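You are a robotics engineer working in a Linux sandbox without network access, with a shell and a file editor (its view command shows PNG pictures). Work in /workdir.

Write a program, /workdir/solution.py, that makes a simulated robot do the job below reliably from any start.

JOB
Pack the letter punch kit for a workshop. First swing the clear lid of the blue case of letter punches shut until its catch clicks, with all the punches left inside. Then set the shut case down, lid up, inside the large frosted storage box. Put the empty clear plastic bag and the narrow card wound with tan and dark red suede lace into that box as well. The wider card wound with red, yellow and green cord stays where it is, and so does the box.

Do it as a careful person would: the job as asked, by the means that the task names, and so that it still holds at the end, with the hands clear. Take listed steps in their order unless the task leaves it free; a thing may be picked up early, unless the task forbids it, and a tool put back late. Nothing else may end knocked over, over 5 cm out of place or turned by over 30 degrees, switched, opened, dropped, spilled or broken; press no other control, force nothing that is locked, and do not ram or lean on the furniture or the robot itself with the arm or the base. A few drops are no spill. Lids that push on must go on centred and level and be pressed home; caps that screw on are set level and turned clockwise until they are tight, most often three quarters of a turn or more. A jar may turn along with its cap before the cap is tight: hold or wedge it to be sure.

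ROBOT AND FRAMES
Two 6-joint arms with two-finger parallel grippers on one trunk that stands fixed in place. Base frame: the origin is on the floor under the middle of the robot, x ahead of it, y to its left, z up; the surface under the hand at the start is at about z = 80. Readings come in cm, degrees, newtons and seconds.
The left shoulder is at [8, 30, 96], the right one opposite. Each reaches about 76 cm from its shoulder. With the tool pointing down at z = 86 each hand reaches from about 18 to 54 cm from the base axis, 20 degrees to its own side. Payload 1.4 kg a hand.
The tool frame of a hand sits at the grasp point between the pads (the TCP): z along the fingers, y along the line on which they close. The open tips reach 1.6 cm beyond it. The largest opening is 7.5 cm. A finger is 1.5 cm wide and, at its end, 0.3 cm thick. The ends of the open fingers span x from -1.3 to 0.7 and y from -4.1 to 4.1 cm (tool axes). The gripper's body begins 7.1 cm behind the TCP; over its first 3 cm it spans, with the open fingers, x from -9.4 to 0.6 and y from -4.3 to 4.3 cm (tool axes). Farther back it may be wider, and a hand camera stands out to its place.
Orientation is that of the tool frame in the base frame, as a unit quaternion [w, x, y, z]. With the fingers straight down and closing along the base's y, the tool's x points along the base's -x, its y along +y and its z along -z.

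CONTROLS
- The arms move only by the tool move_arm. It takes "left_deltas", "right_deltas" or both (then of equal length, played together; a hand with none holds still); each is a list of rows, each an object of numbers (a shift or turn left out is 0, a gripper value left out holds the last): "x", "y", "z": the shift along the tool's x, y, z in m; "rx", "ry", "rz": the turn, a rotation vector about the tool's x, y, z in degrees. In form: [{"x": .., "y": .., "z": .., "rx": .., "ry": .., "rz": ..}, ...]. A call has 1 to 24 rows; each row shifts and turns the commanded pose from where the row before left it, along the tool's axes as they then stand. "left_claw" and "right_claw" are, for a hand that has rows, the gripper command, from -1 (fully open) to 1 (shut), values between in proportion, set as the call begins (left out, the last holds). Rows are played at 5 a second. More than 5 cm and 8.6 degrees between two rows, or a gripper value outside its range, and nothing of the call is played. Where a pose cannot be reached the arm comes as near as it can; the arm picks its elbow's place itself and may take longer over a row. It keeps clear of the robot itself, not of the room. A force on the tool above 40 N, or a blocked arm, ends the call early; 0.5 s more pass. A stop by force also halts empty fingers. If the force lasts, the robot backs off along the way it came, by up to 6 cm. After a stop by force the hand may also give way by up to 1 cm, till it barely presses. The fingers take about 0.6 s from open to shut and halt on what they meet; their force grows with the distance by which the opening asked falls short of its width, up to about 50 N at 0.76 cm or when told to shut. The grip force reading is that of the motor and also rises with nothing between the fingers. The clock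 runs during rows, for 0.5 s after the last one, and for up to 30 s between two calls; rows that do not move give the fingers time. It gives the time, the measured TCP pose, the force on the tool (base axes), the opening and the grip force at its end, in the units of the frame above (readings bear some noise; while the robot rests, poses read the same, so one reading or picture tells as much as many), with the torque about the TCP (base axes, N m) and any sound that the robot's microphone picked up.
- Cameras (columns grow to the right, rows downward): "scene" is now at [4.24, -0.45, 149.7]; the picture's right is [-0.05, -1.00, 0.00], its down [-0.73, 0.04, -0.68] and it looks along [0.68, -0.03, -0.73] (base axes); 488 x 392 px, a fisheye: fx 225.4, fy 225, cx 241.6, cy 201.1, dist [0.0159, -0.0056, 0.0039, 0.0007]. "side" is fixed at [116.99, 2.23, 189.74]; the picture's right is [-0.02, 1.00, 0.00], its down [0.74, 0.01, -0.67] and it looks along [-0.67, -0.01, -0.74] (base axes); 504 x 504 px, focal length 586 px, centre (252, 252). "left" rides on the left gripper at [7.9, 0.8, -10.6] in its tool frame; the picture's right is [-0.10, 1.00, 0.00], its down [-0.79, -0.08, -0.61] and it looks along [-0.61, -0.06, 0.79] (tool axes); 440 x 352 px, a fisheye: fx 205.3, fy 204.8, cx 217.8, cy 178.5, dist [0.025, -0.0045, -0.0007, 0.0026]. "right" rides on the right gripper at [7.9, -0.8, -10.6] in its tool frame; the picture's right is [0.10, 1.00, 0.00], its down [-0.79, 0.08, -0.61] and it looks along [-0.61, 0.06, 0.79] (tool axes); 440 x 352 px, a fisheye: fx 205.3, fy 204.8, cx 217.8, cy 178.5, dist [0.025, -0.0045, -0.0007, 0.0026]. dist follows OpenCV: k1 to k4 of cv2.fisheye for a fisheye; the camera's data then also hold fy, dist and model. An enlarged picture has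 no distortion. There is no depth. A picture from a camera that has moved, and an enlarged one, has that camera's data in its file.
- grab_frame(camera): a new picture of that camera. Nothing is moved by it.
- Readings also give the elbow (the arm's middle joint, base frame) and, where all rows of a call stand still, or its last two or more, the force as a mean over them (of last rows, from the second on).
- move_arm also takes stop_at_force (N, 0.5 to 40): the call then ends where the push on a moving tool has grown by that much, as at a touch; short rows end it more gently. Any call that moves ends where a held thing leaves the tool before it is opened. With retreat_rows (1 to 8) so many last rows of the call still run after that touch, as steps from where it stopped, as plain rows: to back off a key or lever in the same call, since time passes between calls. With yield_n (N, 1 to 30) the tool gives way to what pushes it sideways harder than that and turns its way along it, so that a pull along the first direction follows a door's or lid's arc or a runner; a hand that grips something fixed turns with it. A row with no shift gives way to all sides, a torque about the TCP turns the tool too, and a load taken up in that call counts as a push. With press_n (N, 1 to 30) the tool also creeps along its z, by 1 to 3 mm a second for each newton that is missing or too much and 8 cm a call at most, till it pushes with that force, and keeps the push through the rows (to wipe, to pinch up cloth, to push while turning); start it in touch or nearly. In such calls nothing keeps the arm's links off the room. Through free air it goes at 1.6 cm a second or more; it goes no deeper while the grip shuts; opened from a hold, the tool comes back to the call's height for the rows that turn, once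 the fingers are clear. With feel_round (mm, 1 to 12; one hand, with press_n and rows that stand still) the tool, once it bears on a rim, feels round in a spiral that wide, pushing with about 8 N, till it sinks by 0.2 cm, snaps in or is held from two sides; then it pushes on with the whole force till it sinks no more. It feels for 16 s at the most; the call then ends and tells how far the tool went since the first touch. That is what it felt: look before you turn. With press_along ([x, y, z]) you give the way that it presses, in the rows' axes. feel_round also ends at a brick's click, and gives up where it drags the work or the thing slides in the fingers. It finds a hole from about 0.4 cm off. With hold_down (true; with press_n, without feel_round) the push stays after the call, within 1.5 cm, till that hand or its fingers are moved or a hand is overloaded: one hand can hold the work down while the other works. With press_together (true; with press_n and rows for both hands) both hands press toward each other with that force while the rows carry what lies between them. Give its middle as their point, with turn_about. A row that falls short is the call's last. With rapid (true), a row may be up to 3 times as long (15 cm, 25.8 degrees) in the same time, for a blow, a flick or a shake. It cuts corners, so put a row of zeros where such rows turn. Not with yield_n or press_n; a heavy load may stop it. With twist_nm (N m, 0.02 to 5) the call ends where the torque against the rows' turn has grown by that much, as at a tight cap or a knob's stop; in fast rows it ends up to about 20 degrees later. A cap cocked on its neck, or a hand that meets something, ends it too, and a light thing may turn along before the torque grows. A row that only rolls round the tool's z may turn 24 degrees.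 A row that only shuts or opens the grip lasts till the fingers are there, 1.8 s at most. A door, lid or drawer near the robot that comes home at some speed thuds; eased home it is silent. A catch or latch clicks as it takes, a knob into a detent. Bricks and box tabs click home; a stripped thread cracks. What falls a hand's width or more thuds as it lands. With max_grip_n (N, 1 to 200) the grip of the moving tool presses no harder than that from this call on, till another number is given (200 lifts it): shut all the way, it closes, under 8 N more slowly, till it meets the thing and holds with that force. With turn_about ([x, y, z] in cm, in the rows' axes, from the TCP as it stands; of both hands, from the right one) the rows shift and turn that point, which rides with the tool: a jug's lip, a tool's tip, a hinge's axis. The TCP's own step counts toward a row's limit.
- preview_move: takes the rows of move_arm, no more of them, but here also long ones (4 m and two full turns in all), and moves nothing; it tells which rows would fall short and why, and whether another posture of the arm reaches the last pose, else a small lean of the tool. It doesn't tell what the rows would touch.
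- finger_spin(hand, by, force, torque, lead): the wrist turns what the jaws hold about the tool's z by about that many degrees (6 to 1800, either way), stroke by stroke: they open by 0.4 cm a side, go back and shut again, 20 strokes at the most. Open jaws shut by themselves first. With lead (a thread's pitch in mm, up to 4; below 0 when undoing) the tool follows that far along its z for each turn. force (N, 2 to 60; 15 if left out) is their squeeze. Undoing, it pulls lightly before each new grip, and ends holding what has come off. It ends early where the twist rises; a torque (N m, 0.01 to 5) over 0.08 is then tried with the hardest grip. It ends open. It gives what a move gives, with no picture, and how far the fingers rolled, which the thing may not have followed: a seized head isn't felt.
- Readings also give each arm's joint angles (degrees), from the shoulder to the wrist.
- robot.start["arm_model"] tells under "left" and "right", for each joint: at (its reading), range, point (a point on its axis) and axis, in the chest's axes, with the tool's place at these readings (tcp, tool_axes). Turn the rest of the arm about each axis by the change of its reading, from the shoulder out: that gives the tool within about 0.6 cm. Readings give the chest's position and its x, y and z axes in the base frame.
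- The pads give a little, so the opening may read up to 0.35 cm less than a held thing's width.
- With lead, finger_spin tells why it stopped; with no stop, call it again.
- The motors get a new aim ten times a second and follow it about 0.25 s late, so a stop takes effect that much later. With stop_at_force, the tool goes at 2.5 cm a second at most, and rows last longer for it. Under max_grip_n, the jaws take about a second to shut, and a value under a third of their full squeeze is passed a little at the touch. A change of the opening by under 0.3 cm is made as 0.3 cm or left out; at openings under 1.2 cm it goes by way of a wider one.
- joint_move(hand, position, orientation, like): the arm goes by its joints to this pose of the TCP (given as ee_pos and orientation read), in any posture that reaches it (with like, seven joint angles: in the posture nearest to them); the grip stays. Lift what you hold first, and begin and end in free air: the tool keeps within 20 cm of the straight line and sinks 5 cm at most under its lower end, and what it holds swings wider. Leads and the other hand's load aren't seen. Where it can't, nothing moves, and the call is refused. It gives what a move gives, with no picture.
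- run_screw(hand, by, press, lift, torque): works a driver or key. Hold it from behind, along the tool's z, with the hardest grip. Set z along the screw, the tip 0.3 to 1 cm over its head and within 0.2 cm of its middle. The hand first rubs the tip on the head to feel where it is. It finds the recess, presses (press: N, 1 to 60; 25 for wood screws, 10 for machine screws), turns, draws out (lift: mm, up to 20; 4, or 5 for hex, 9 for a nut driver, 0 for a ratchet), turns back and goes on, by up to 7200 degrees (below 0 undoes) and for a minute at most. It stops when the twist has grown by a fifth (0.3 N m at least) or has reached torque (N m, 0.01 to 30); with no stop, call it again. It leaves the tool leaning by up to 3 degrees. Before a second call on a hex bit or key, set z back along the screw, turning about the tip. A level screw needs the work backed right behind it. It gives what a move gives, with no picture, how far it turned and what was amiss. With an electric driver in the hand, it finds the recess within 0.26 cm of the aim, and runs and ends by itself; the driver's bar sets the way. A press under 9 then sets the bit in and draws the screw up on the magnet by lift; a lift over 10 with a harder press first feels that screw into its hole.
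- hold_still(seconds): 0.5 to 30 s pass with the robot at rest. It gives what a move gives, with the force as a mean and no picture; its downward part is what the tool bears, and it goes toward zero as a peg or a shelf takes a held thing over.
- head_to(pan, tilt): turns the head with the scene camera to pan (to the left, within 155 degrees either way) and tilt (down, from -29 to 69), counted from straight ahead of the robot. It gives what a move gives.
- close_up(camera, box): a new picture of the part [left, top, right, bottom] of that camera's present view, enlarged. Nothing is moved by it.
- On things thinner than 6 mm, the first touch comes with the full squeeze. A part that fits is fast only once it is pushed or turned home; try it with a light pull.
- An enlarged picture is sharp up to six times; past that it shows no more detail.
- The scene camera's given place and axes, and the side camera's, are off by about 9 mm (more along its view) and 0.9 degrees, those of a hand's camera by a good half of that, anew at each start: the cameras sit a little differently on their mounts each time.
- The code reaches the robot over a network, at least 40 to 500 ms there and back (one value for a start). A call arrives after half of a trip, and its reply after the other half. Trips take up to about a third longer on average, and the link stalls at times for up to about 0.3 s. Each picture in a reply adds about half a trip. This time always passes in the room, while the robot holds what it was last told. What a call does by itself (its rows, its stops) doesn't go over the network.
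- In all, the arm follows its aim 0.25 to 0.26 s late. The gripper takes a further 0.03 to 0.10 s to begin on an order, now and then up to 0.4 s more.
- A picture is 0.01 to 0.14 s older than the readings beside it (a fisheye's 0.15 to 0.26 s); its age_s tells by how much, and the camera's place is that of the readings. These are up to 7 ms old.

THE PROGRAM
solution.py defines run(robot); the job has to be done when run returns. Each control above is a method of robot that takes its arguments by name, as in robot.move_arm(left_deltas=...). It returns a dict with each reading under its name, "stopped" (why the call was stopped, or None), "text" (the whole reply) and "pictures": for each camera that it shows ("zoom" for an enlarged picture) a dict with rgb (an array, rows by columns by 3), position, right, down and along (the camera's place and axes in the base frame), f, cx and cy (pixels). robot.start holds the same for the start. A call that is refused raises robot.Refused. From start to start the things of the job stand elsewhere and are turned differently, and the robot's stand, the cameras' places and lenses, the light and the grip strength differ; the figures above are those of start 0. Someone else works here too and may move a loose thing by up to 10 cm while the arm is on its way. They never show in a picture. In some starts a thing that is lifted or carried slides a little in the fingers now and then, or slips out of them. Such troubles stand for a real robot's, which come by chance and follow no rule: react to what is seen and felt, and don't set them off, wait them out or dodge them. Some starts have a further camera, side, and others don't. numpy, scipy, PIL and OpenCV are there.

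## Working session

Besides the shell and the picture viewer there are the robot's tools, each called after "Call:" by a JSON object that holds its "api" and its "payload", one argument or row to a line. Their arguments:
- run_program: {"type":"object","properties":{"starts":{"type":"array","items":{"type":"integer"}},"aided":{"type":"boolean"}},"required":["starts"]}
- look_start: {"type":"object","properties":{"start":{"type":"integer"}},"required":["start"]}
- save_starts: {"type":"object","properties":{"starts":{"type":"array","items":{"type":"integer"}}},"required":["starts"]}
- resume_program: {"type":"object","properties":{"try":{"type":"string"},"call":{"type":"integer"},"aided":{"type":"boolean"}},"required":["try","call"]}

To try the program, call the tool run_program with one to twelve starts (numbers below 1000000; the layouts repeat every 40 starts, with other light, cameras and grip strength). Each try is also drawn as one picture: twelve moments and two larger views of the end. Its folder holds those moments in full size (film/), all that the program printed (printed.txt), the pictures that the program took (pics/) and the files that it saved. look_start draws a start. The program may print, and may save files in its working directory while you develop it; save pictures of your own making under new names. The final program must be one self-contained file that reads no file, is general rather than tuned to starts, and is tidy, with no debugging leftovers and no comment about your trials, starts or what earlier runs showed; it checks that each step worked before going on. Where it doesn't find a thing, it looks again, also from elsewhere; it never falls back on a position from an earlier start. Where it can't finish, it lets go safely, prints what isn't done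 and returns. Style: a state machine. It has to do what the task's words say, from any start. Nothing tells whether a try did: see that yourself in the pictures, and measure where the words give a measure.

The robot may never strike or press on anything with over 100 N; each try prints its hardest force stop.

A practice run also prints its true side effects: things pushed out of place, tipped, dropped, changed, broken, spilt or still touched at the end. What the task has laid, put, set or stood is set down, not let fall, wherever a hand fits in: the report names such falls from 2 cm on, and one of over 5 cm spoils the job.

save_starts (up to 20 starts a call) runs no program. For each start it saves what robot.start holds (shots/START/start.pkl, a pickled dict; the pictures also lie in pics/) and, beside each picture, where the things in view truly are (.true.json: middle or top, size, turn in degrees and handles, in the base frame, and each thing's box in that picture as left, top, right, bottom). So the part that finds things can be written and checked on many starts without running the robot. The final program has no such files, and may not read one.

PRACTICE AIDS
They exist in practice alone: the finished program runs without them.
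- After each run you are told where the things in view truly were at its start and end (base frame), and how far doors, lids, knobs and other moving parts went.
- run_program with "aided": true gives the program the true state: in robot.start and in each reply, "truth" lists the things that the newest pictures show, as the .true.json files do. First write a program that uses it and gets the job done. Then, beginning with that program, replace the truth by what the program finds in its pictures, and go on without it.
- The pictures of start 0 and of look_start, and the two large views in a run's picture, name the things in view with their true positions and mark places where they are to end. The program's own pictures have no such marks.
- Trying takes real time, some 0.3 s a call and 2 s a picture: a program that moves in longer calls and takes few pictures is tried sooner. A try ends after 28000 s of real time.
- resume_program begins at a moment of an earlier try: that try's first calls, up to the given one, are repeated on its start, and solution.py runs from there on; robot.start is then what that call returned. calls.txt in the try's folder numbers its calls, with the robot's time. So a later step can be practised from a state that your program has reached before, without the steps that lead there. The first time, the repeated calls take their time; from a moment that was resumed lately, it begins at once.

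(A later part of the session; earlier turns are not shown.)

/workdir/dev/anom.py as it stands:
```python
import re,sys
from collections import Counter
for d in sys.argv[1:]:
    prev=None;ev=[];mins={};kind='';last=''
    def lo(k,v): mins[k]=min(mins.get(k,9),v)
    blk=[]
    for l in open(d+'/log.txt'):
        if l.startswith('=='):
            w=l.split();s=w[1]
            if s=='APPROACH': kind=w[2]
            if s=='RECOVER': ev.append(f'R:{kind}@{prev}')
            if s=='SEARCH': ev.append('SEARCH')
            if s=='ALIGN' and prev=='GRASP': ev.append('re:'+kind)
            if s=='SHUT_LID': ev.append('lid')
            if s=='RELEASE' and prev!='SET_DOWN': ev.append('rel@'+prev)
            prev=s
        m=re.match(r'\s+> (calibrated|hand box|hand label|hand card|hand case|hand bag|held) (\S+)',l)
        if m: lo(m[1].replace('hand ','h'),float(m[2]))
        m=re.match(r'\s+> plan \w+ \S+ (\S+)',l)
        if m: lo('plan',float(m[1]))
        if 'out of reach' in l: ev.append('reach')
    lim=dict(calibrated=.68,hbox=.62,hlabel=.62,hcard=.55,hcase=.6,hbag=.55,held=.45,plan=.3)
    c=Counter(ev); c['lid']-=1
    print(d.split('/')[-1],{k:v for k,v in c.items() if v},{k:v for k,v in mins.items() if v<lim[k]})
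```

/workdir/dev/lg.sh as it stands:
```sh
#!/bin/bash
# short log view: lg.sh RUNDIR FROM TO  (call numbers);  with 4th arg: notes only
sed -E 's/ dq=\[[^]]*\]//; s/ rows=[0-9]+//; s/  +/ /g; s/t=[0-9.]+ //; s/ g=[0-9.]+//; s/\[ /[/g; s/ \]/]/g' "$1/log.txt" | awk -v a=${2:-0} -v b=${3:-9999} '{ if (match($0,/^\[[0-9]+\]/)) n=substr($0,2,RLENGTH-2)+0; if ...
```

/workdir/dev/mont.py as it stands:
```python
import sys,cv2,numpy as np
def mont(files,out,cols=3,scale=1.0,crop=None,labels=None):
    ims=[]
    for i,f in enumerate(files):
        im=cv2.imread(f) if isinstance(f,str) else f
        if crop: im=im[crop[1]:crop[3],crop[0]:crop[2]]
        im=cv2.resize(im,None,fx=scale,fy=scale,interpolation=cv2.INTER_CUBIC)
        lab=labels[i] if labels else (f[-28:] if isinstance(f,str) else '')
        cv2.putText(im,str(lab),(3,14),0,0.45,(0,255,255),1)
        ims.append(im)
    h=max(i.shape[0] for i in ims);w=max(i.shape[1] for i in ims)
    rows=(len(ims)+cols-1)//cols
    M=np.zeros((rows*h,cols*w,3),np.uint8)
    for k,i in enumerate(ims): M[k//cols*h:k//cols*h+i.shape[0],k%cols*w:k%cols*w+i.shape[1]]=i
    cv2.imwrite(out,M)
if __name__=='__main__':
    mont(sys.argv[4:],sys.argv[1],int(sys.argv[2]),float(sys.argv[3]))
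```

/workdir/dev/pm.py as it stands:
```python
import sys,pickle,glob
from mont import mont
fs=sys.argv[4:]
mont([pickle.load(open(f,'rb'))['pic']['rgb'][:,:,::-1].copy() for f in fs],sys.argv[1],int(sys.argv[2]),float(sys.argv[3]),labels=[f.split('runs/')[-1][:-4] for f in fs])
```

Call:
{"api": "run_program", "payload": {
  "starts": [153,154,155,156,157,158,159,160,161,162,163,164],
  "aided": true
}}

```text
start 153: the program ran to its end; ended at 507 s after 270 calls; force stops 0; side effects: none; picture: runs/025_start153/film.png
truly, at the start (base frame, cm): punch case lid middle [44.1, 10.0, 85.7], turned to 105.0 degrees (shut 0.0, open 105.0); letter punch case middle [37.3, 10.0, 81.4], turned -90.0 degrees; frosted storage box top [37.9, -26.0, 80.3], turned -81.0 degrees; clear cord bag middle [37.5, 29.0, 81.2]; frosted storage box middle [37.9, -26.0, 85.2], turned -81.0 degrees; suede lace card middle [36.4, 40.7, 81.2], turned -85.0 degrees; letter punch middle [39.5, 17.5, 82.6], turned -90.0 degrees; letter punch middle [37.5, 17.5, 82.6], turned -90.0 degrees; letter punch middle [35.5, 17.5, 82.6], turned -90.0 degrees; letter punch middle [39.5, 16.0, 82.6], turned -90.0 degrees; letter punch middle [37.5, 16.0, 82.6], turned -90.0 degrees; letter punch middle [35.5, 16.0, 82.6], turned -90.0 degrees; letter punch middle [39.5, 14.5, 82.6], turned -90.0 degrees; letter punch middle [37.5, 14.5, 82.6], turned -90.0 degrees; letter punch middle [35.5, 14.5, 82.6], turned -90.0 degrees; letter punch middle [39.5, 13.0, 82.6], turned -90.0 degrees
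truly, at the end (base frame, cm): punch case lid middle [36.6, -19.8, 85.1], turned to -0.0 degrees (shut 0.0, open 105.0); letter punch case middle [36.4, -19.8, 81.8], turned -82.0 degrees; frosted storage box top [37.9, -26.0, 80.3], turned -81.0 degrees; clear cord bag middle [42.9, -35.3, 81.5]; frosted storage box middle [37.9, -26.0, 85.2], turned -81.0 degrees; suede lace card middle [39.2, -34.7, 81.7], turned -174.0 degrees; letter punch middle [35.8, -27.5, 83.0], turned -82.0 degrees; letter punch middle [35.5, -26.0, 83.0], turned -82.0 degrees; letter punch middle [35.3, -24.6, 83.0], turned -81.0 degrees
truly, parts that move: punch case lid turns from 0 (shut) to 105 (open) degrees: 105 at the start, -0 to 105 on the way, -0 at the end; coil winder crank turns from 0 (shut) to 360 (open) degrees: 0 at the start, 0 to 0 on the way, 0 at the end; copper wire reel turns from 0 (shut) to 360 (open) degrees: 0 at the start, 0 to 0 on the way, 0 at the end
The kit is packed.

start 154: the program ran to its end; ended at 476 s after 256 calls; force stops 0; side effects: none; picture: runs/025_start154/film.png
truly, at the start (base frame, cm): punch case lid middle [49.1, 5.0, 85.7], turned to 105.0 degrees (shut 0.0, open 105.0); letter punch case middle [42.3, 5.0, 81.4], turned -90.0 degrees; frosted storage box top [39.3, -31.4, 80.3], turned 103.0 degrees; clear cord bag middle [42.5, 24.0, 81.2]; frosted storage box middle [39.3, -31.4, 85.2], turned 103.0 degrees; suede lace card middle [40.5, 50.1, 81.2], turned 49.0 degrees; letter punch middle [40.5, 12.5, 82.6], turned -90.0 degrees; letter punch middle [42.5, 12.5, 82.6], turned -90.0 degrees; letter punch middle [44.5, 12.5, 82.6], turned -90.0 degrees; letter punch middle [40.5, 11.0,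 82.6], turned -90.0 degrees; letter punch middle [42.5, 11.0, 82.6], turned -90.0 degrees; letter punch middle [44.5, 11.0, 82.6], turned -90.0 degrees; letter punch middle [40.5, 9.5, 82.6], turned -90.0 degrees; letter punch middle [42.5, 9.5, 82.6], turned -90.0 degrees; letter punch middle [44.5, 9.5, 82.6], turned -90.0 degrees; letter punch middle [40.5, 8.0, 82.6], turned -90.0 degrees
truly, at the end (base frame, cm): punch case lid middle [38.3, -25.5, 85.1], turned to -0.0 degrees (shut 0.0, open 105.0); letter punch case middle [38.2, -25.6, 81.8], turned -78.0 degrees; frosted storage box top [39.3, -31.4, 80.3], turned 103.0 degrees; clear cord bag middle [43.0, -38.1, 81.0]; frosted storage box middle [39.3, -31.4, 85.2], turned 103.0 degrees; suede lace card middle [41.2, -40.0, 81.8], turned -166.0 degrees; letter punch middle [38.0, -33.3, 83.0], turned -78.0 degrees; letter punch middle [37.7, -31.8, 83.0], turned -78.0 degrees; letter punch middle [37.3, -30.4, 83.0], turned -78.0 degrees; letter punch middle [37.0, -28.9, 83.0], turned -78.0 degrees; letter punch middle [40.0, -32.9, 83.0], turned -78.0 degrees; letter punch middle [36.7, -27.4, 83.0], turned -78.0 degrees; letter punch middle [39.7, -31.4, 83.0], turned -78.0 degrees; letter punch middle [42.0, -32.4, 83.0], turned -78.0 degrees; letter punch middle [41.6, -31.0, 83.0], turned -78.0 degrees
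truly, parts that move: punch case lid turns from 0 (shut) to 105 (open) degrees: 105 at the start, -0 to 105 on the way, -0 at the end; coil winder crank turns from 0 (shut) to 360 (open) degrees: 0 at the start, 0 to 0 on the way, 0 at the end; copper wire reel turns from 0 (shut) to 360 (open) degrees: 0 at the start, 0 to 0 on the way, 0 at the end; punch guide turns from 0 (shut) to 100 (open) degrees: -0 at the start, -0 to -0 on the way, -0 at the end; spray bottle trigger turns from 0 (shut) to 20 (open) degrees: -0 at the start, -0 to -0 on the way, -0 at the end
The kit is packed.

start 155: the program ran to its end; ended at 410 s after 221 calls; force stops 0; side effects: none; picture: runs/025_start155/film.png
truly, at the start (base frame, cm): punch case lid middle [44.1, 0.0, 85.7], turned to 105.0 degrees (shut 0.0, open 105.0); letter punch case middle [37.3, 0.0, 81.4], turned -90.0 degrees; frosted storage box top [36.7, -27.9, 80.3], turned -79.0 degrees; clear cord bag middle [37.5, 19.0, 81.2]; frosted storage box middle [36.7, -27.9, 85.2], turned -79.0 degrees; suede lace card middle [39.6, 31.5, 81.2], turned -101.0 degrees; letter punch middle [39.5, 7.5, 82.6], turned -90.0 degrees; letter punch middle [37.5, 7.5, 82.6], turned -90.0 degrees; letter punch middle [35.5, 7.5, 82.6], turned -90.0 degrees; letter punch middle [39.5, -7.5, 82.6], turned -90.0 degrees; letter punch middle [37.5, -7.5, 82.6], turned -90.0 degrees; letter punch middle [35.5, -7.5, 82.6], turned -90.0 degrees; letter punch middle [39.5, 6.0, 82.6], turned -90.0 degrees; letter punch middle [37.5, 6.0, 82.6], turned -90.0 degrees; copper ring middle [57.2, 44.5, 80.7], turned -90.0 degrees; letter punch middle [35.5, 6.0, 82.6], turned -90.0 degrees
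truly, at the end (base frame, cm): punch case lid middle [35.7, -21.2, 85.1], turned to -0.0 degrees (shut 0.0, open 105.0); letter punch case middle [35.9, -21.2, 81.8], turned 101.0 degrees; frosted storage box top [36.7, -27.9, 80.3], turned -79.0 degrees; clear cord bag middle [41.4, -36.3, 81.3]; frosted storage box middle [36.7, -27.9, 85.2], turned -79.0 degrees; suede lace card middle [37.8, -37.0, 81.7], turned 11.0 degrees; letter punch middle [35.1, -29.0, 83.0], turned 101.0 degrees; letter punch middle [34.9, -27.5, 83.0], turned 101.0 degrees; letter punch middle [34.5, -26.1, 83.0], turned 101.0 degrees; letter punch middle [37.1, -28.6, 83.0], turned 101.0 degrees; letter punch middle [34.2, -24.6, 83.0], turned 101.0 degrees; letter punch middle [36.8, -27.1, 83.0], turned 101.0 degrees; letter punch middle [33.9, -23.1, 83.0], turned 101.0 degrees; letter punch middle [36.6, -25.7, 83.0], turned 101.0 degrees; letter punch middle [39.1, -28.2, 83.0], turned 101.0 degrees; letter punch middle [36.2, -24.2, 83.0], turned 101.0 degrees
truly, parts that move: punch case lid turns from 0 (shut) to 105 (open) degrees: 105 at the start, -0 to 105 on the way, -0 at the end
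The kit is packed.

start 156: the program ran to its end; ended at 518 s after 265 calls; force stops 0; side effects: none; picture: runs/025_start156/film.png
truly, at the start (base frame, cm): punch case lid middle [49.1, 5.0, 85.7], turned to 105.0 degrees (shut 0.0, open 105.0); letter punch case middle [42.3, 5.0, 81.4], turned -90.0 degrees; frosted storage box top [45.2, -26.4, 80.3], turned 95.0 degrees; clear cord bag middle [42.5, 24.0, 81.2]; frosted storage box middle [45.2, -26.4, 85.2], turned 95.0 degrees; suede lace card middle [37.9, 49.1, 81.2], turned -125.0 degrees; letter punch middle [40.5, 12.5, 82.6], turned -90.0 degrees; letter punch middle [42.5, 12.5, 82.6], turned -90.0 degrees; letter punch middle [44.5, 12.5, 82.6], turned -90.0 degrees; letter punch middle [40.5, 11.0, 82.6], turned -90.0 degrees; letter punch middle [42.5, 11.0, 82.6], turned -90.0 degrees; letter punch middle [44.5, 11.0, 82.6], turned -90.0 degrees; letter punch middle [40.5, 9.5, 82.6], turned -90.0 degrees; letter punch middle [42.5, 9.5, 82.6], turned -90.0 degrees; letter punch middle [44.5, 9.5, 82.6], turned -90.0 degrees; letter punch middle [40.5, 8.0, 82.6], turned -90.0 degrees
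truly, at the end (base frame, cm): punch case lid middle [46.2, -32.9, 85.1], turned to -0.0 degrees (shut 0.0, open 105.0); letter punch case middle [46.4, -32.8, 81.8], turned 95.0 degrees; frosted storage box top [45.2, -26.4, 80.3], turned 95.0 degrees; clear cord bag middle [43.3, -18.0, 80.8]; frosted storage box middle [45.2, -26.4, 85.2], turned 95.0 degrees; suede lace card middle [43.6, -18.1, 81.9], turned 2.0 degrees
truly, parts that move: punch case lid turns from 0 (shut) to 105 (open) degrees: 105 at the start, -0 to 105 on the way, -0 at the end; coil winder crank turns from 0 (shut) to 360 (open) degrees: 0 at the start, 0 to 0 on the way, 0 at the end; copper wire reel turns from 0 (shut) to 360 (open) degrees: 0 at the start, 0 to 0 on the way, 0 at the end; spray bottle trigger turns from 0 (shut) to 20 (open) degrees: -0 at the start, -0 to -0 on the way, -0 at the end; ultrasonic cleaner start key slides from 0 (shut) to 2 (open) mm: -0 at the start, -0 to -0 on the way, -0 at the end; punch guide turns from 0 (shut) to 100 (open) degrees: -0 at the start, -0 to -0 on the way, -0 at the end
The kit is packed.

start 157: the program ran to its end; ended at 574 s after 315 calls; force stops 0; side effects: none; picture: runs/025_start157/film.png
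truly, at the start (base frame, cm): punch case lid middle [49.1, 5.0, 85.7], turned to 105.0 degrees (shut 0.0, open 105.0); letter punch case middle [42.3, 5.0, 81.4], turned -90.0 degrees; frosted storage box top [37.2, -22.7, 80.3], turned -86.0 degrees; clear cord bag middle [42.5, 24.0, 81.2]; frosted storage box middle [37.2, -22.7, 85.2], turned -86.0 degrees; suede lace card middle [48.4, 50.3, 81.2], turned -80.0 degrees; letter punch middle [40.5, 12.5, 82.6], turned -90.0 degrees; letter punch middle [42.5, 12.5, 82.6], turned -90.0 degrees; letter punch middle [44.5, 12.5, 82.6], turned -90.0 degrees; letter punch middle [40.5, 11.0, 82.6], turned -90.0 degrees; letter punch middle [42.5, 11.0, 82.6], turned -90.0 degrees; letter punch middle [44.5, 11.0, 82.6], turned -90.0 degrees; letter punch middle [40.5, 9.5, 82.6], turned -90.0 degrees; letter punch middle [42.5, 9.5, 82.6], turned -90.0 degrees; letter punch middle [44.5, 9.5, 82.6], turned -90.0 degrees; letter punch middle [40.5, 8.0, 82.6], turned -90.0 degrees
truly, at the end (base frame, cm): punch case lid middle [36.7, -17.7, 85.1], turned to -0.0 degrees (shut 0.0, open 105.0); letter punch case middle [36.9, -17.6, 81.8], turned 94.0 degrees; frosted storage box top [37.2, -22.7, 80.3], turned -86.0 degrees; clear cord bag middle [37.4, -32.1, 80.8]; frosted storage box middle [37.2, -22.7, 85.2], turned -86.0 degrees; suede lace card middle [37.9, -32.2, 81.9], turned -176.0 degrees
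truly, parts that move: punch case lid turns from 0 (shut) to 105 (open) degrees: 105 at the start, -0 to 105 on the way, -0 at the end; coil winder crank turns from 0 (shut) to 360 (open) degrees: 0 at the start, 0 to 0 on the way, 0 at the end; copper wire reel turns from 0 (shut) to 360 (open) degrees: 0 at the start, 0 to 0 on the way, 0 at the end; spray bottle trigger turns from 0 (shut) to 20 (open) degrees: -0 at the start, -0 to -0 on the way, -0 at the end; ultrasonic cleaner lid turns from 0 (shut) to 98 (open) degrees: -0 at the start, -0 to -0 on the way, -0 at the end
The kit is packed.

start 158: the program ran to its end; ended at 690 s after 381 calls; force stops 0; side effects: none; picture: runs/025_start158/film.png
truly, at the start (base frame, cm): punch case lid middle [54.1, 0.0, 85.7], turned to 105.0 degrees (shut 0.0, open 105.0); letter punch case middle [47.3, 0.0, 81.4], turned -90.0 degrees; frosted storage box top [48.7, -32.0, 80.3], turned -97.0 degrees; clear cord bag middle [47.5, 19.0, 81.2]; frosted storage box middle [48.7, -32.0, 85.2], turned -97.0 degrees; suede lace card middle [43.7, 38.8, 81.2], turned -39.0 degrees; letter punch middle [45.5, 7.5, 82.6], turned -90.0 degrees; letter punch middle [47.5, 7.5, 82.6], turned -90.0 degrees; letter punch middle [49.5, 7.5, 82.6], turned -90.0 degrees; letter punch middle [45.5, 6.0, 82.6], turned -90.0 degrees; letter punch middle [47.5, 6.0, 82.6], turned -90.0 degrees; letter punch middle [49.5, 6.0, 82.6], turned -90.0 degrees; letter punch middle [45.5, 4.5, 82.6], turned -90.0 degrees; letter punch middle [45.5, -7.5, 82.6], turned -90.0 degrees; letter punch middle [47.5, 4.5, 82.6], turned -90.0 degrees; letter punch middle [49.5, 4.5, 82.6], turned -90.0 degrees
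truly, at the end (base frame, cm): punch case lid middle [49.1, -25.7, 85.1], turned to -0.0 degrees (shut 0.0, open 105.0); letter punch case middle [48.9, -25.7, 81.8], turned -98.0 degrees; clear cord bag middle [50.5, -41.2, 81.0]; frosted storage box middle [48.7, -32.0, 85.2], turned -97.0 degrees; suede lace card middle [47.4, -41.0, 81.7], turned 170.0 degrees
truly, parts that move: punch case lid turns from 0 (shut) to 105 (open) degrees: 105 at the start, -0 to 105 on the way, -0 at the end; coil winder crank turns from 0 (shut) to 360 (open) degrees: 0 at the start, 0 to 0 on the way, 0 at the end; copper wire reel turns from 0 (shut) to 360 (open) degrees: 0 at the start, 0 to 0 on the way, 0 at the end; spray bottle trigger turns from 0 (shut) to 20 (open) degrees: -0 at the start, -0 to -0 on the way, -0 at the end
The kit is packed.

start 159: the program ran to its end; ended at 558 s after 309 calls; force stops 0; side effects: none; picture: runs/025_start159/film.png
truly, at the start (base frame, cm): punch case lid middle [49.1, 5.0, 85.7], turned to 105.0 degrees (shut 0.0, open 105.0); letter punch case middle [42.3, 5.0, 81.4], turned -90.0 degrees; frosted storage box top [39.8, -25.3, 80.3], turned -88.0 degrees; clear cord bag middle [42.5, 24.0, 81.2]; frosted storage box middle [39.8, -25.3, 85.2], turned -88.0 degrees; suede lace card middle [37.9, 48.1, 81.2], turned -123.0 degrees; letter punch middle [40.5, 12.5, 82.6], turned -90.0 degrees; letter punch middle [42.5, 12.5, 82.6], turned -90.0 degrees; letter punch middle [44.5, 12.5, 82.6], turned -90.0 degrees; letter punch middle [40.5, 11.0, 82.6], turned -90.0 degrees; letter punch middle [42.5, 11.0, 82.6], turned -90.0 degrees; letter punch middle [44.5, 11.0, 82.6], turned -90.0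 degrees; letter punch middle [40.5, 9.5, 82.6], turned -90.0 degrees; letter punch middle [42.5, 9.5, 82.6], turned -90.0 degrees; letter punch middle [44.5, 9.5, 82.6], turned -90.0 degrees; letter punch middle [40.5, 8.0, 82.6], turned -90.0 degrees
truly, at the end (base frame, cm): punch case lid middle [39.6, -19.3, 85.1], turned to -0.0 degrees (shut 0.0, open 105.0); letter punch case middle [39.8, -19.3, 81.8], turned 92.0 degrees; frosted storage box top [39.8, -25.3, 80.3], turned -88.0 degrees; clear cord bag middle [42.8, -35.0, 80.8]; frosted storage box middle [39.8, -25.3, 85.2], turned -88.0 degrees; suede lace card middle [39.4, -34.9, 81.8], turned 179.0 degrees; letter punch middle [37.9, -26.9, 83.0], turned 93.0 degrees
truly, parts that move: punch case lid turns from 0 (shut) to 105 (open) degrees: 105 at the start, -0 to 105 on the way, -0 at the end; coil winder crank turns from 0 (shut) to 360 (open) degrees: 0 at the start, 0 to 0 on the way, 0 at the end; copper wire reel turns from 0 (shut) to 360 (open) degrees: 0 at the start, 0 to 0 on the way, 0 at the end; spray bottle trigger turns from 0 (shut) to 20 (open) degrees: -0 at the start, -0 to -0 on the way, -0 at the end
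The kit is packed.

start 160: the program ran to its end; ended at 555 s after 309 calls; force stops 0; side effects: none; picture: runs/025_start160/film.png
truly, at the start (base frame, cm): punch case lid middle [49.1, 5.0, 85.7], turned to 105.0 degrees (shut 0.0, open 105.0); letter punch case middle [42.3, 5.0, 81.4], turned -90.0 degrees; frosted storage box top [37.9, -24.3, 80.3], turned -93.0 degrees; clear cord bag middle [42.5, 24.0, 81.2]; frosted storage box middle [37.9, -24.3, 85.2], turned -93.0 degrees; suede lace card middle [33.9, 41.3, 81.2], turned -62.0 degrees; letter punch middle [40.5, 12.5, 82.6], turned -90.0 degrees; letter punch middle [42.5, 12.5, 82.6], turned -90.0 degrees; letter punch middle [44.5, 12.5, 82.6], turned -90.0 degrees; letter punch middle [40.5, 11.0, 82.6], turned -90.0 degrees; letter punch middle [42.5, 11.0, 82.6], turned -90.0 degrees; letter punch middle [44.5, 11.0, 82.6], turned -90.0 degrees; letter punch middle [40.5, 9.5, 82.6], turned -90.0 degrees; letter punch middle [42.5, 9.5, 82.6], turned -90.0 degrees; letter punch middle [44.5, 9.5, 82.6], turned -90.0 degrees; letter punch middle [40.5, 8.0, 82.6], turned -90.0 degrees
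truly, at the end (base frame, cm): punch case lid middle [39.5, -18.0, 85.1], turned to -0.0 degrees (shut 0.0, open 105.0); letter punch case middle [39.7, -18.0, 81.8], turned 87.0 degrees; frosted storage box top [37.9, -24.3, 80.3], turned -93.0 degrees; clear cord bag middle [32.7, -32.4, 81.5]; frosted storage box middle [37.9, -24.3, 85.2], turned -93.0 degrees; suede lace card middle [36.9, -32.9, 81.6], turned 173.0 degrees
truly, parts that move: punch case lid turns from 0 (shut) to 105 (open) degrees: 105 at the start, -0 to 105 on the way, -0 at the end; coil winder crank turns from 0 (shut) to 360 (open) degrees: 0 at the start, 0 to 0 on the way, 0 at the end; copper wire reel turns from 0 (shut) to 360 (open) degrees: 0 at the start, 0 to 0 on the way, 0 at the end
The kit is packed.

start 161: the program ran to its end; ended at 666 s after 317 calls; force stops 0; side effects: none; picture: runs/025_start161/film.png
truly, at the start (base frame, cm): punch case lid middle [49.1, 5.0, 85.7], turned to 105.0 degrees (shut 0.0, open 105.0); letter punch case middle [42.3, 5.0, 81.4], turned -90.0 degrees; frosted storage box top [37.9, -22.9, 80.3], turned 102.0 degrees; clear cord bag middle [42.5, 24.0, 81.2]; frosted storage box middle [37.9, -22.9, 85.2], turned 102.0 degrees; suede lace card middle [46.4, 49.2, 81.2], turned -132.0 degrees; letter punch middle [40.5, 12.5, 82.6], turned -90.0 degrees; letter punch middle [42.5, 12.5, 82.6], turned -90.0 degrees; letter punch middle [44.5, 12.5, 82.6], turned -90.0 degrees; letter punch middle [40.5, 11.0, 82.6], turned -90.0 degrees; letter punch middle [42.5, 11.0, 82.6], turned -90.0 degrees; letter punch middle [44.5, 11.0, 82.6], turned -90.0 degrees; letter punch middle [40.5, 9.5, 82.6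], turned -90.0 degrees; letter punch middle [42.5, 9.5, 82.6], turned -90.0 degrees; letter punch middle [44.5, 9.5, 82.6], turned -90.0 degrees; letter punch middle [40.5, 8.0, 82.6], turned -90.0 degrees
truly, at the end (base frame, cm): punch case lid middle [36.4, -17.0, 85.1], turned to -0.0 degrees (shut 0.0, open 105.0); letter punch case middle [36.6, -17.0, 81.8], turned 102.0 degrees; frosted storage box top [37.9, -22.9, 80.3], turned 102.0 degrees; clear cord bag middle [38.3, -31.9, 81.0]; frosted storage box middle [37.9, -22.9, 85.2], turned 102.0 degrees; suede lace card middle [40.0, -32.7, 81.8], turned -171.0 degrees
truly, parts that move: punch case lid turns from 0 (shut) to 105 (open) degrees: 105 at the start, -0 to 105 on the way, -0 at the end; coil winder crank turns from 0 (shut) to 360 (open) degrees: 0 at the start, 0 to 0 on the way, 0 at the end; copper wire reel turns from 0 (shut) to 360 (open) degrees: 0 at the start, 0 to 0 on the way, 0 at the end; spray bottle trigger turns from 0 (shut) to 20 (open) degrees: -0 at the start, -0 to -0 on the way, -0 at the end; ultrasonic cleaner start key slides from 0 (shut) to 2 (open) mm: -0 at the start, -0 to -0 on the way, -0 at the end
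The kit is packed.

start 162: the program ran to its end; ended at 553 s after 252 calls; force stops 0; side effects: none; picture: runs/025_start162/film.png
truly, at the start (base frame, cm): punch case lid middle [49.1, 5.0, 85.7], turned to 105.0 degrees (shut 0.0, open 105.0); letter punch case middle [42.3, 5.0, 81.4], turned -90.0 degrees; frosted storage box top [40.8, -27.8, 80.3], turned -91.0 degrees; clear cord bag middle [42.5, 24.0, 81.2]; frosted storage box middle [40.8, -27.8, 85.2], turned -91.0 degrees; suede lace card middle [44.3, 43.9, 81.2], turned -1.0 degrees; letter punch middle [40.5, 12.5, 82.6], turned -90.0 degrees; letter punch middle [42.5, 12.5, 82.6], turned -90.0 degrees; letter punch middle [44.5, 12.5, 82.6], turned -90.0 degrees; letter punch middle [40.5, 11.0, 82.6], turned -90.0 degrees; letter punch middle [42.5, 11.0, 82.6], turned -90.0 degrees; letter punch middle [44.5, 11.0, 82.6], turned -90.0 degrees; letter punch middle [40.5, 9.5, 82.6], turned -90.0 degrees; letter punch middle [42.5, 9.5, 82.6], turned -90.0 degrees; letter punch middle [44.5, 9.5, 82.6], turned -90.0 degrees; letter punch middle [40.5, 8.0, 82.6], turned -90.0 degrees
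truly, at the end (base frame, cm): punch case lid middle [39.2, -21.4, 85.1], turned to -0.0 degrees (shut 0.0, open 105.0); letter punch case middle [39.0, -21.4, 81.8], turned -90.0 degrees; frosted storage box top [40.8, -27.8, 80.3], turned -91.0 degrees; clear cord bag middle [40.1, -37.1, 80.8]; frosted storage box middle [40.8, -27.8, 85.2], turned -91.0 degrees; suede lace card middle [41.4, -36.3, 81.8], turned -179.0 degrees; letter punch middle [37.1, -28.9, 83.0], turned -90.0 degrees
truly, parts that move: punch case lid turns from 0 (shut) to 105 (open) degrees: 105 at the start, -0 to 105 on the way, -0 at the end; coil winder crank turns from 0 (shut) to 360 (open) degrees: 0 at the start, 0 to 0 on the way, 0 at the end; copper wire reel turns from 0 (shut) to 360 (open) degrees: 0 at the start, 0 to 0 on the way, 0 at the end; spray bottle trigger turns from 0 (shut) to 20 (open) degrees: -0 at the start, -0 to -0 on the way, -0 at the end; ultrasonic cleaner start key slides from 0 (shut) to 2 (open) mm: -0 at the start, -0 to -0 on the way, -0 at the end
The kit is packed.

start 163: the program ran to its end; ended at 474 s after 215 calls; force stops 0; side effects: none; picture: runs/025_start163/film.png
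truly, at the start (base frame, cm): punch case lid middle [49.1, -15.0, 85.7], turned to 105.0 degrees (shut 0.0, open 105.0); letter punch case middle [42.3, -15.0, 81.4], turned -90.0 degrees; frosted storage box top [37.8, -55.5, 80.3], turned 85.0 degrees; clear cord bag middle [42.5, 4.0, 81.2]; frosted storage box middle [37.8, -55.5, 85.2], turned 85.0 degrees; suede lace card middle [48.9, 23.7, 81.2], turned 69.0 degrees; letter punch middle [40.5, -22.5, 82.6], turned -90.0 degrees; letter punch middle [40.5, -21.0, 82.6], turned -90.0 degrees; letter punch middle [42.5, -21.0, 82.6], turned -90.0 degrees; letter punch middle [40.5, -19.5, 82.6], turned -90.0 degrees; letter punch middle [42.5, -19.5, 82.6], turned -90.0 degrees; letter punch middle [40.5, -18.0, 82.6], turned -90.0 degrees; letter punch middle [42.5, -18.0, 82.6], turned -90.0 degrees; letter punch middle [44.5, -18.0, 82.6], turned -90.0 degrees; letter punch middle [40.5, -16.5, 82.6], turned -90.0 degrees; letter punch middle [42.5, -16.5, 82.6], turned -90.0 degrees
truly, at the end (base frame, cm): punch case lid middle [36.3, -61.7, 85.1], turned to -0.0 degrees (shut 0.0, open 105.0); letter punch case middle [36.5, -61.7, 81.8], turned 85.0 degrees; frosted storage box top [37.8, -55.5, 80.3], turned 85.0 degrees; clear cord bag middle [38.9, -47.4, 80.9]; frosted storage box middle [37.8, -55.5, 85.2], turned 85.0 degrees; suede lace card middle [38.6, -46.2, 81.8], turned 175.0 degrees; letter punch middle [34.9, -54.0, 83.0], turned 85.0 degrees; letter punch middle [34.8, -55.5, 83.0], turned 85.0 degrees; letter punch middle [34.7, -57.0, 83.0], turned 85.0 degrees; letter punch middle [36.9, -54.2, 83.0], turned 85.0 degrees; letter punch middle [36.8, -55.7, 83.0], turned 85.0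 degrees; letter punch middle [36.6, -57.2, 83.0], turned 85.0 degrees; letter punch middle [38.9, -54.3, 83.0], turned 85.0 degrees; letter punch middle [38.8, -55.8, 83.0], turned 85.0 degrees; letter punch middle [38.7, -57.3, 83.0], turned 85.0 degrees
truly, parts that move: punch case lid turns from 0 (shut) to 105 (open) degrees: 105 at the start, -0 to 105 on the way, -0 at the end; coil winder crank turns from 0 (shut) to 360 (open) degrees: 0 at the start, 0 to 0 on the way, 0 at the end; copper wire reel turns from 0 (shut) to 360 (open) degrees: 0 at the start, 0 to 0 on the way, 0 at the end; spray bottle trigger turns from 0 (shut) to 20 (open) degrees: -0 at the start, -0 to -0 on the way, -0 at the end; ultrasonic cleaner lid turns from 0 (shut) to 98 (open) degrees: -0 at the start, -0 to -0 on the way, -0 at the end
The kit is packed.

start 164: the program ran to its end; ended at 484 s after 253 calls; force stops 0; side effects: none; picture: runs/025_start164/film.png
truly, at the start (base frame, cm): punch case lid middle [49.1, 5.0, 85.7], turned to 105.0 degrees (shut 0.0, open 105.0); letter punch case middle [42.3, 5.0, 81.4], turned -90.0 degrees; frosted storage box top [38.6, -25.6, 80.3], turned -72.0 degrees; clear cord bag middle [42.5, 24.0, 81.2]; frosted storage box middle [38.6, -25.6, 85.2], turned -72.0 degrees; suede lace card middle [50.0, 43.0, 81.2], turned 178.0 degrees; letter punch middle [40.5, 12.5, 82.6], turned -90.0 degrees; letter punch middle [42.5, 12.5, 82.6], turned -90.0 degrees; letter punch middle [44.5, 12.5, 82.6], turned -90.0 degrees; letter punch middle [40.5, 11.0, 82.6], turned -90.0 degrees; letter punch middle [42.5, 11.0, 82.6], turned -90.0 degrees; letter punch middle [44.5, 11.0, 82.6], turned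 -90.0 degrees; letter punch middle [40.5, 9.5, 82.6], turned -90.0 degrees; letter punch middle [42.5, 9.5, 82.6], turned -90.0 degrees; letter punch middle [44.5, 9.5, 82.6], turned -90.0 degrees; letter punch middle [40.5, 8.0, 82.6], turned -90.0 degrees
truly, at the end (base frame, cm): punch case lid middle [37.3, -19.4, 85.1], turned to -0.0 degrees (shut 0.0, open 105.0); letter punch case middle [37.2, -19.5, 81.8], turned -72.0 degrees; clear cord bag middle [39.2, -35.1, 80.8]; frosted storage box middle [38.5, -25.6, 85.2], turned -72.0 degrees; suede lace card middle [40.8, -35.0, 81.9], turned -165.0 degrees
truly, parts that move: punch case lid turns from 0 (shut) to 105 (open) degrees: 105 at the start, -0 to 105 on the way, -0 at the end; coil winder crank turns from 0 (shut) to 360 (open) degrees: 0 at the start, 0 to 0 on the way, 0 at the end; spray bottle trigger turns from 0 (shut) to 20 (open) degrees: -0 at the start, -0 to -0 on the way, -0 at the end; ultrasonic cleaner start key slides from 0 (shut) to 2 (open) mm: -0 at the start, -0 to -0 on the way, -0 at the end; ultrasonic cleaner lid turns from 0 (shut) to 98 (open) degrees: -0 at the start, -0 to -0 on the way, -0 at the end
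The kit is packed.
```

```bash
cd /workdir; python3 dev/anom.py runs/025_*
```

```text
025_start153 {'SEARCH': 1, 're:case': 1} {}
025_start154 {} {'hlabel': 0.61}
025_start155 {} {}
025_start156 {'re:case': 1} {}
025_start157 {'re:case': 1} {}
025_start158 {'R:case@APPROACH': 2, 'reach': 1, 're:case': 1, 'R:card@LIFT': 1} {'hcase': 0.56, 'hlabel': 0.51}
025_start159 {} {}
025_start160 {} {}
025_start161 {'re:case': 1} {'calibrated': 0.65}
025_start162 {} {}
025_start163 {} {}
025_start164 {} {}
```

View /workdir/runs/025_start160/film.png

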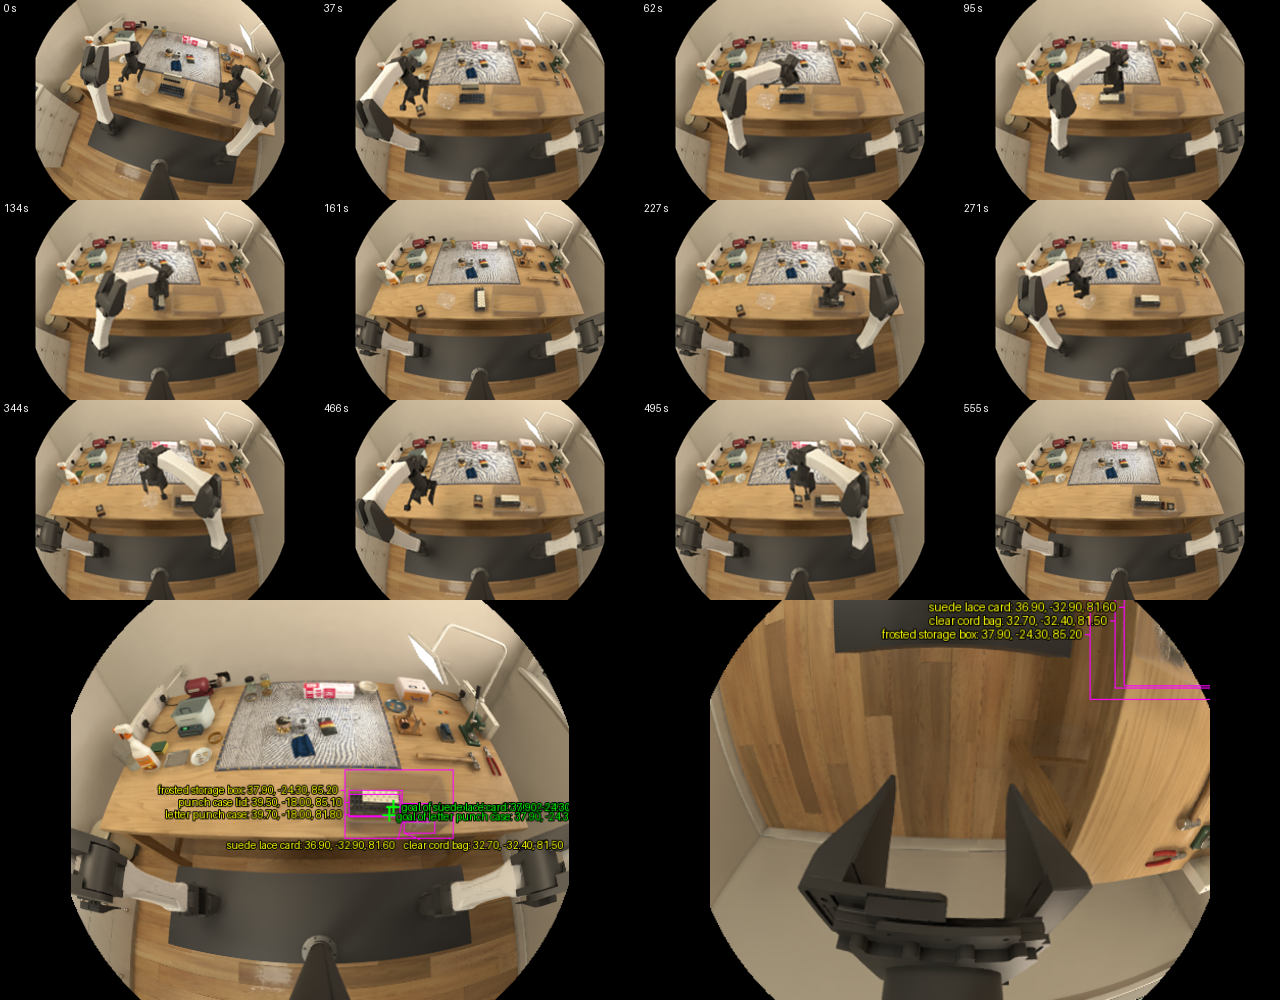

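```bash
cd /workdir/dev; for r in 025_start160 025_start153 024_start143; do ls ../runs/$r/p*_scene.pkl | tail -3 | sed -n '1p;3p'; done > /tmp/l.txt; python3 pm.py view/a.png 2 1 $(cat /tmp/l.txt); grep -o '"name": "clear cord bag"[^}]*' ../shots/0/pics/*scene.true.json | head -2; python3 -c "
import json,glob
for t in json.load(open(glob.glob('../shots/0/pics/*scene.true.json')[0]))['things']:
    if 'bag' in t['name'] or 'storage' in t['name']: print(t)"
```

```text
"name": "clear cord bag", "centre": [42.5, 24.0, 81.2], "corners": [[48.6, 27.2, 82.2], [40.1, 30.6, 80.4], [35.0, 20.1, 80.3], [44.8, 15.9, 81.0]], "top_z": 84.6, "box": [147, 240, 189, 279]
{'name': 'frosted storage box', 'top': [37.9, -24.3, 80.3], 'size': [30.0, 14.4], 'yaw': -93.0}
{'name': 'clear cord bag', 'centre': [42.5, 24.0, 81.2], 'corners': [[48.6, 27.2, 82.2], [40.1, 30.6, 80.4], [35.0, 20.1, 80.3], [44.8, 15.9, 81.0]], 'top_z': 84.6, 'box': [147, 240, 189, 279]}
{'name': 'frosted storage box', 'centre': [37.9, -24.3, 85.2], 'size': [32.8, 17.3, 10.5], 'yaw': -93.0, 'tilt': 0, 'foot_top_z': [80.0, 90.5], 'box': [257, 225, 370, 291]}
```

View /workdir/dev/view/a.png

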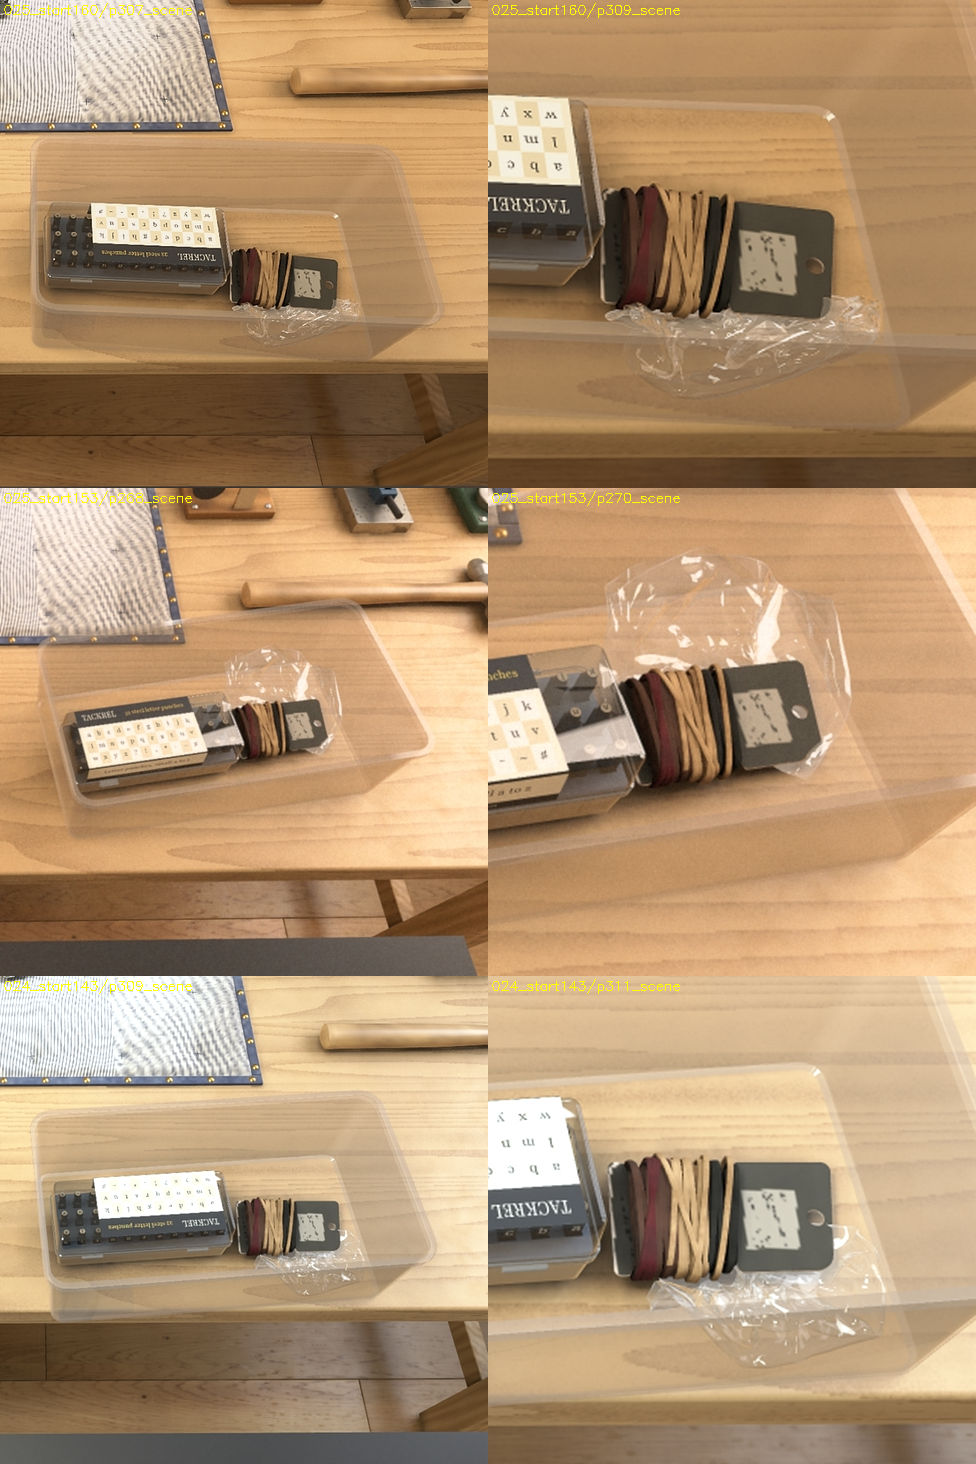

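```bash
cd /workdir; W=170 dev/lg.sh runs/025_start158 35 100 | grep -vE '> box|> bag|> card|> case' | head -40; grep -B1 "hand label 0.5" runs/025_start158/log.txt | grep pic
```

```text
[35] left p=[45.65, 5.67, 88.58] lag=[0.08 0.58 -0.11] [0.2 0.6 -0.2] w=0.0 
[36] left p=[45.6, 5.53, 87.0] lag=[0.03 0.44 0.71] [-0.4 -0.2 -0.] w=0.0 
[37] left p=[45.62, 5.52, 86.13] lag=[0.05 0.43 0.84] [-0.5 -0.3 -0.] w=0.0 ['heard: click']
== SURVEY
[38] left p=[45.29, 5.78, 95.41] lag=[-0.28 0.69 -0.59] [0.4 0.8 0.] w=0.0 
[39] left p=[29.31, 25.15, 99.09] lag=[0.01 0.45 0.09] [0.1 -0.2 0.3] w=0.0 
[40] left p=[3.93, 54.18, 98.93] lag=[0.02 0.27 -0.07] [-0.2 -0.1 -0.4] w=0.0 
[41] pic scene TRUTH LID [[47.9, 0.0, 84.7], -0.0] CASE [[47.7, 0.0, 81.4], -92.0, 0]
== DECIDE
== PLAN
 > plan case 0.33 0.76
[45] left p=[3.91, 54.23, 98.96] lag=[-0.02 0.05 0.03] [0.1 -0.1 0.2] w=7.5 
== APPROACH case left src [48.2 0.8 80.] -2 tgt [43. 3. 80.] 0 table tilt 40
[46] left p=[30.33, 30.64, 98.99] lag=[0.33 0.52 0.01] [-0.2 0.2 0.2] w=7.5 
[47] left p=[45.15, 5.88, 96.26] lag=[0.01 0.77 0.26] [0. 0.5 1.] w=7.5 
 > hand wide 0.47 <47.55 -1.47 80.00 y0.3> 0.57 <54.32 -12.25 80.00 y11.4>
 > hand case 0.57 <54.35 -12.63 80.00 y10.8>
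 > hand label 0.51 <53.91 -10.98 80.84 y10.0 t[1. -3.]>
== RECOVER
== SURVEY
[53] left p=[29.99, 30.5, 98.93] lag=[0.06 0.33 -0.07] [0.3 -0.1 0.9] w=7.5 
[54] left p=[3.84, 53.87, 99.13] lag=[-0.07 -0.04 0.13] [-0.1 0.1 0.2] w=7.5 
== DECIDE
== PLAN
 > plan case 0.32 0.76
[59] left p=[3.82, 53.91, 99.15] lag=[-0.02 0.04 0.02] [0. 0. 0.] w=7.5 
== APPROACH case left src [48.2 0.8 80.] -2 tgt [43. 3. 80.] 0 table tilt 40
[60] left p=[29.91, 30.85, 98.92] lag=[0.01 0.49 -0.11] [0.1 0.3 -0.1] w=7.5 
[61] left p=[45.04, 7.79, 96.12] lag=[-0.11 0.6 0.12] [-0.1 -0. 0.8] w=7.5 
 > hand wide 0.44 <47.49 -1.27 80.00 y0.2> 0.57 <53.60 -9.77 80.00 y11.7>
 > hand case 0.58 <54.08 -13.20 80.00 y11.5>
 > hand label 0.55 <54.69 -14.79 78.95 y10.5 t[2.4 -2.4]>
== RECOVER
== SURVEY
[67] left p=[30.02, 30.7, 99.04] lag=[0.12 0.38 0.04] [0.3 -0.5 0.4] w=7.5 
[68] left p=[3.93, 53.94, 98.84] lag=[0.02 0.03 -0.16] [0. -0.2 -0.1] w=7.5 
== DECIDE
== PLAN
 > plan case 0.32 0.76
[73] left p=[3.91, 53.98, 98.87] lag=[-0.02 0.04 0.03] [0. 0. 0.] w=7.5 
[51] pic left [231, 154, 290, 224]
[65] pic left [234, 172, 292, 236]
```

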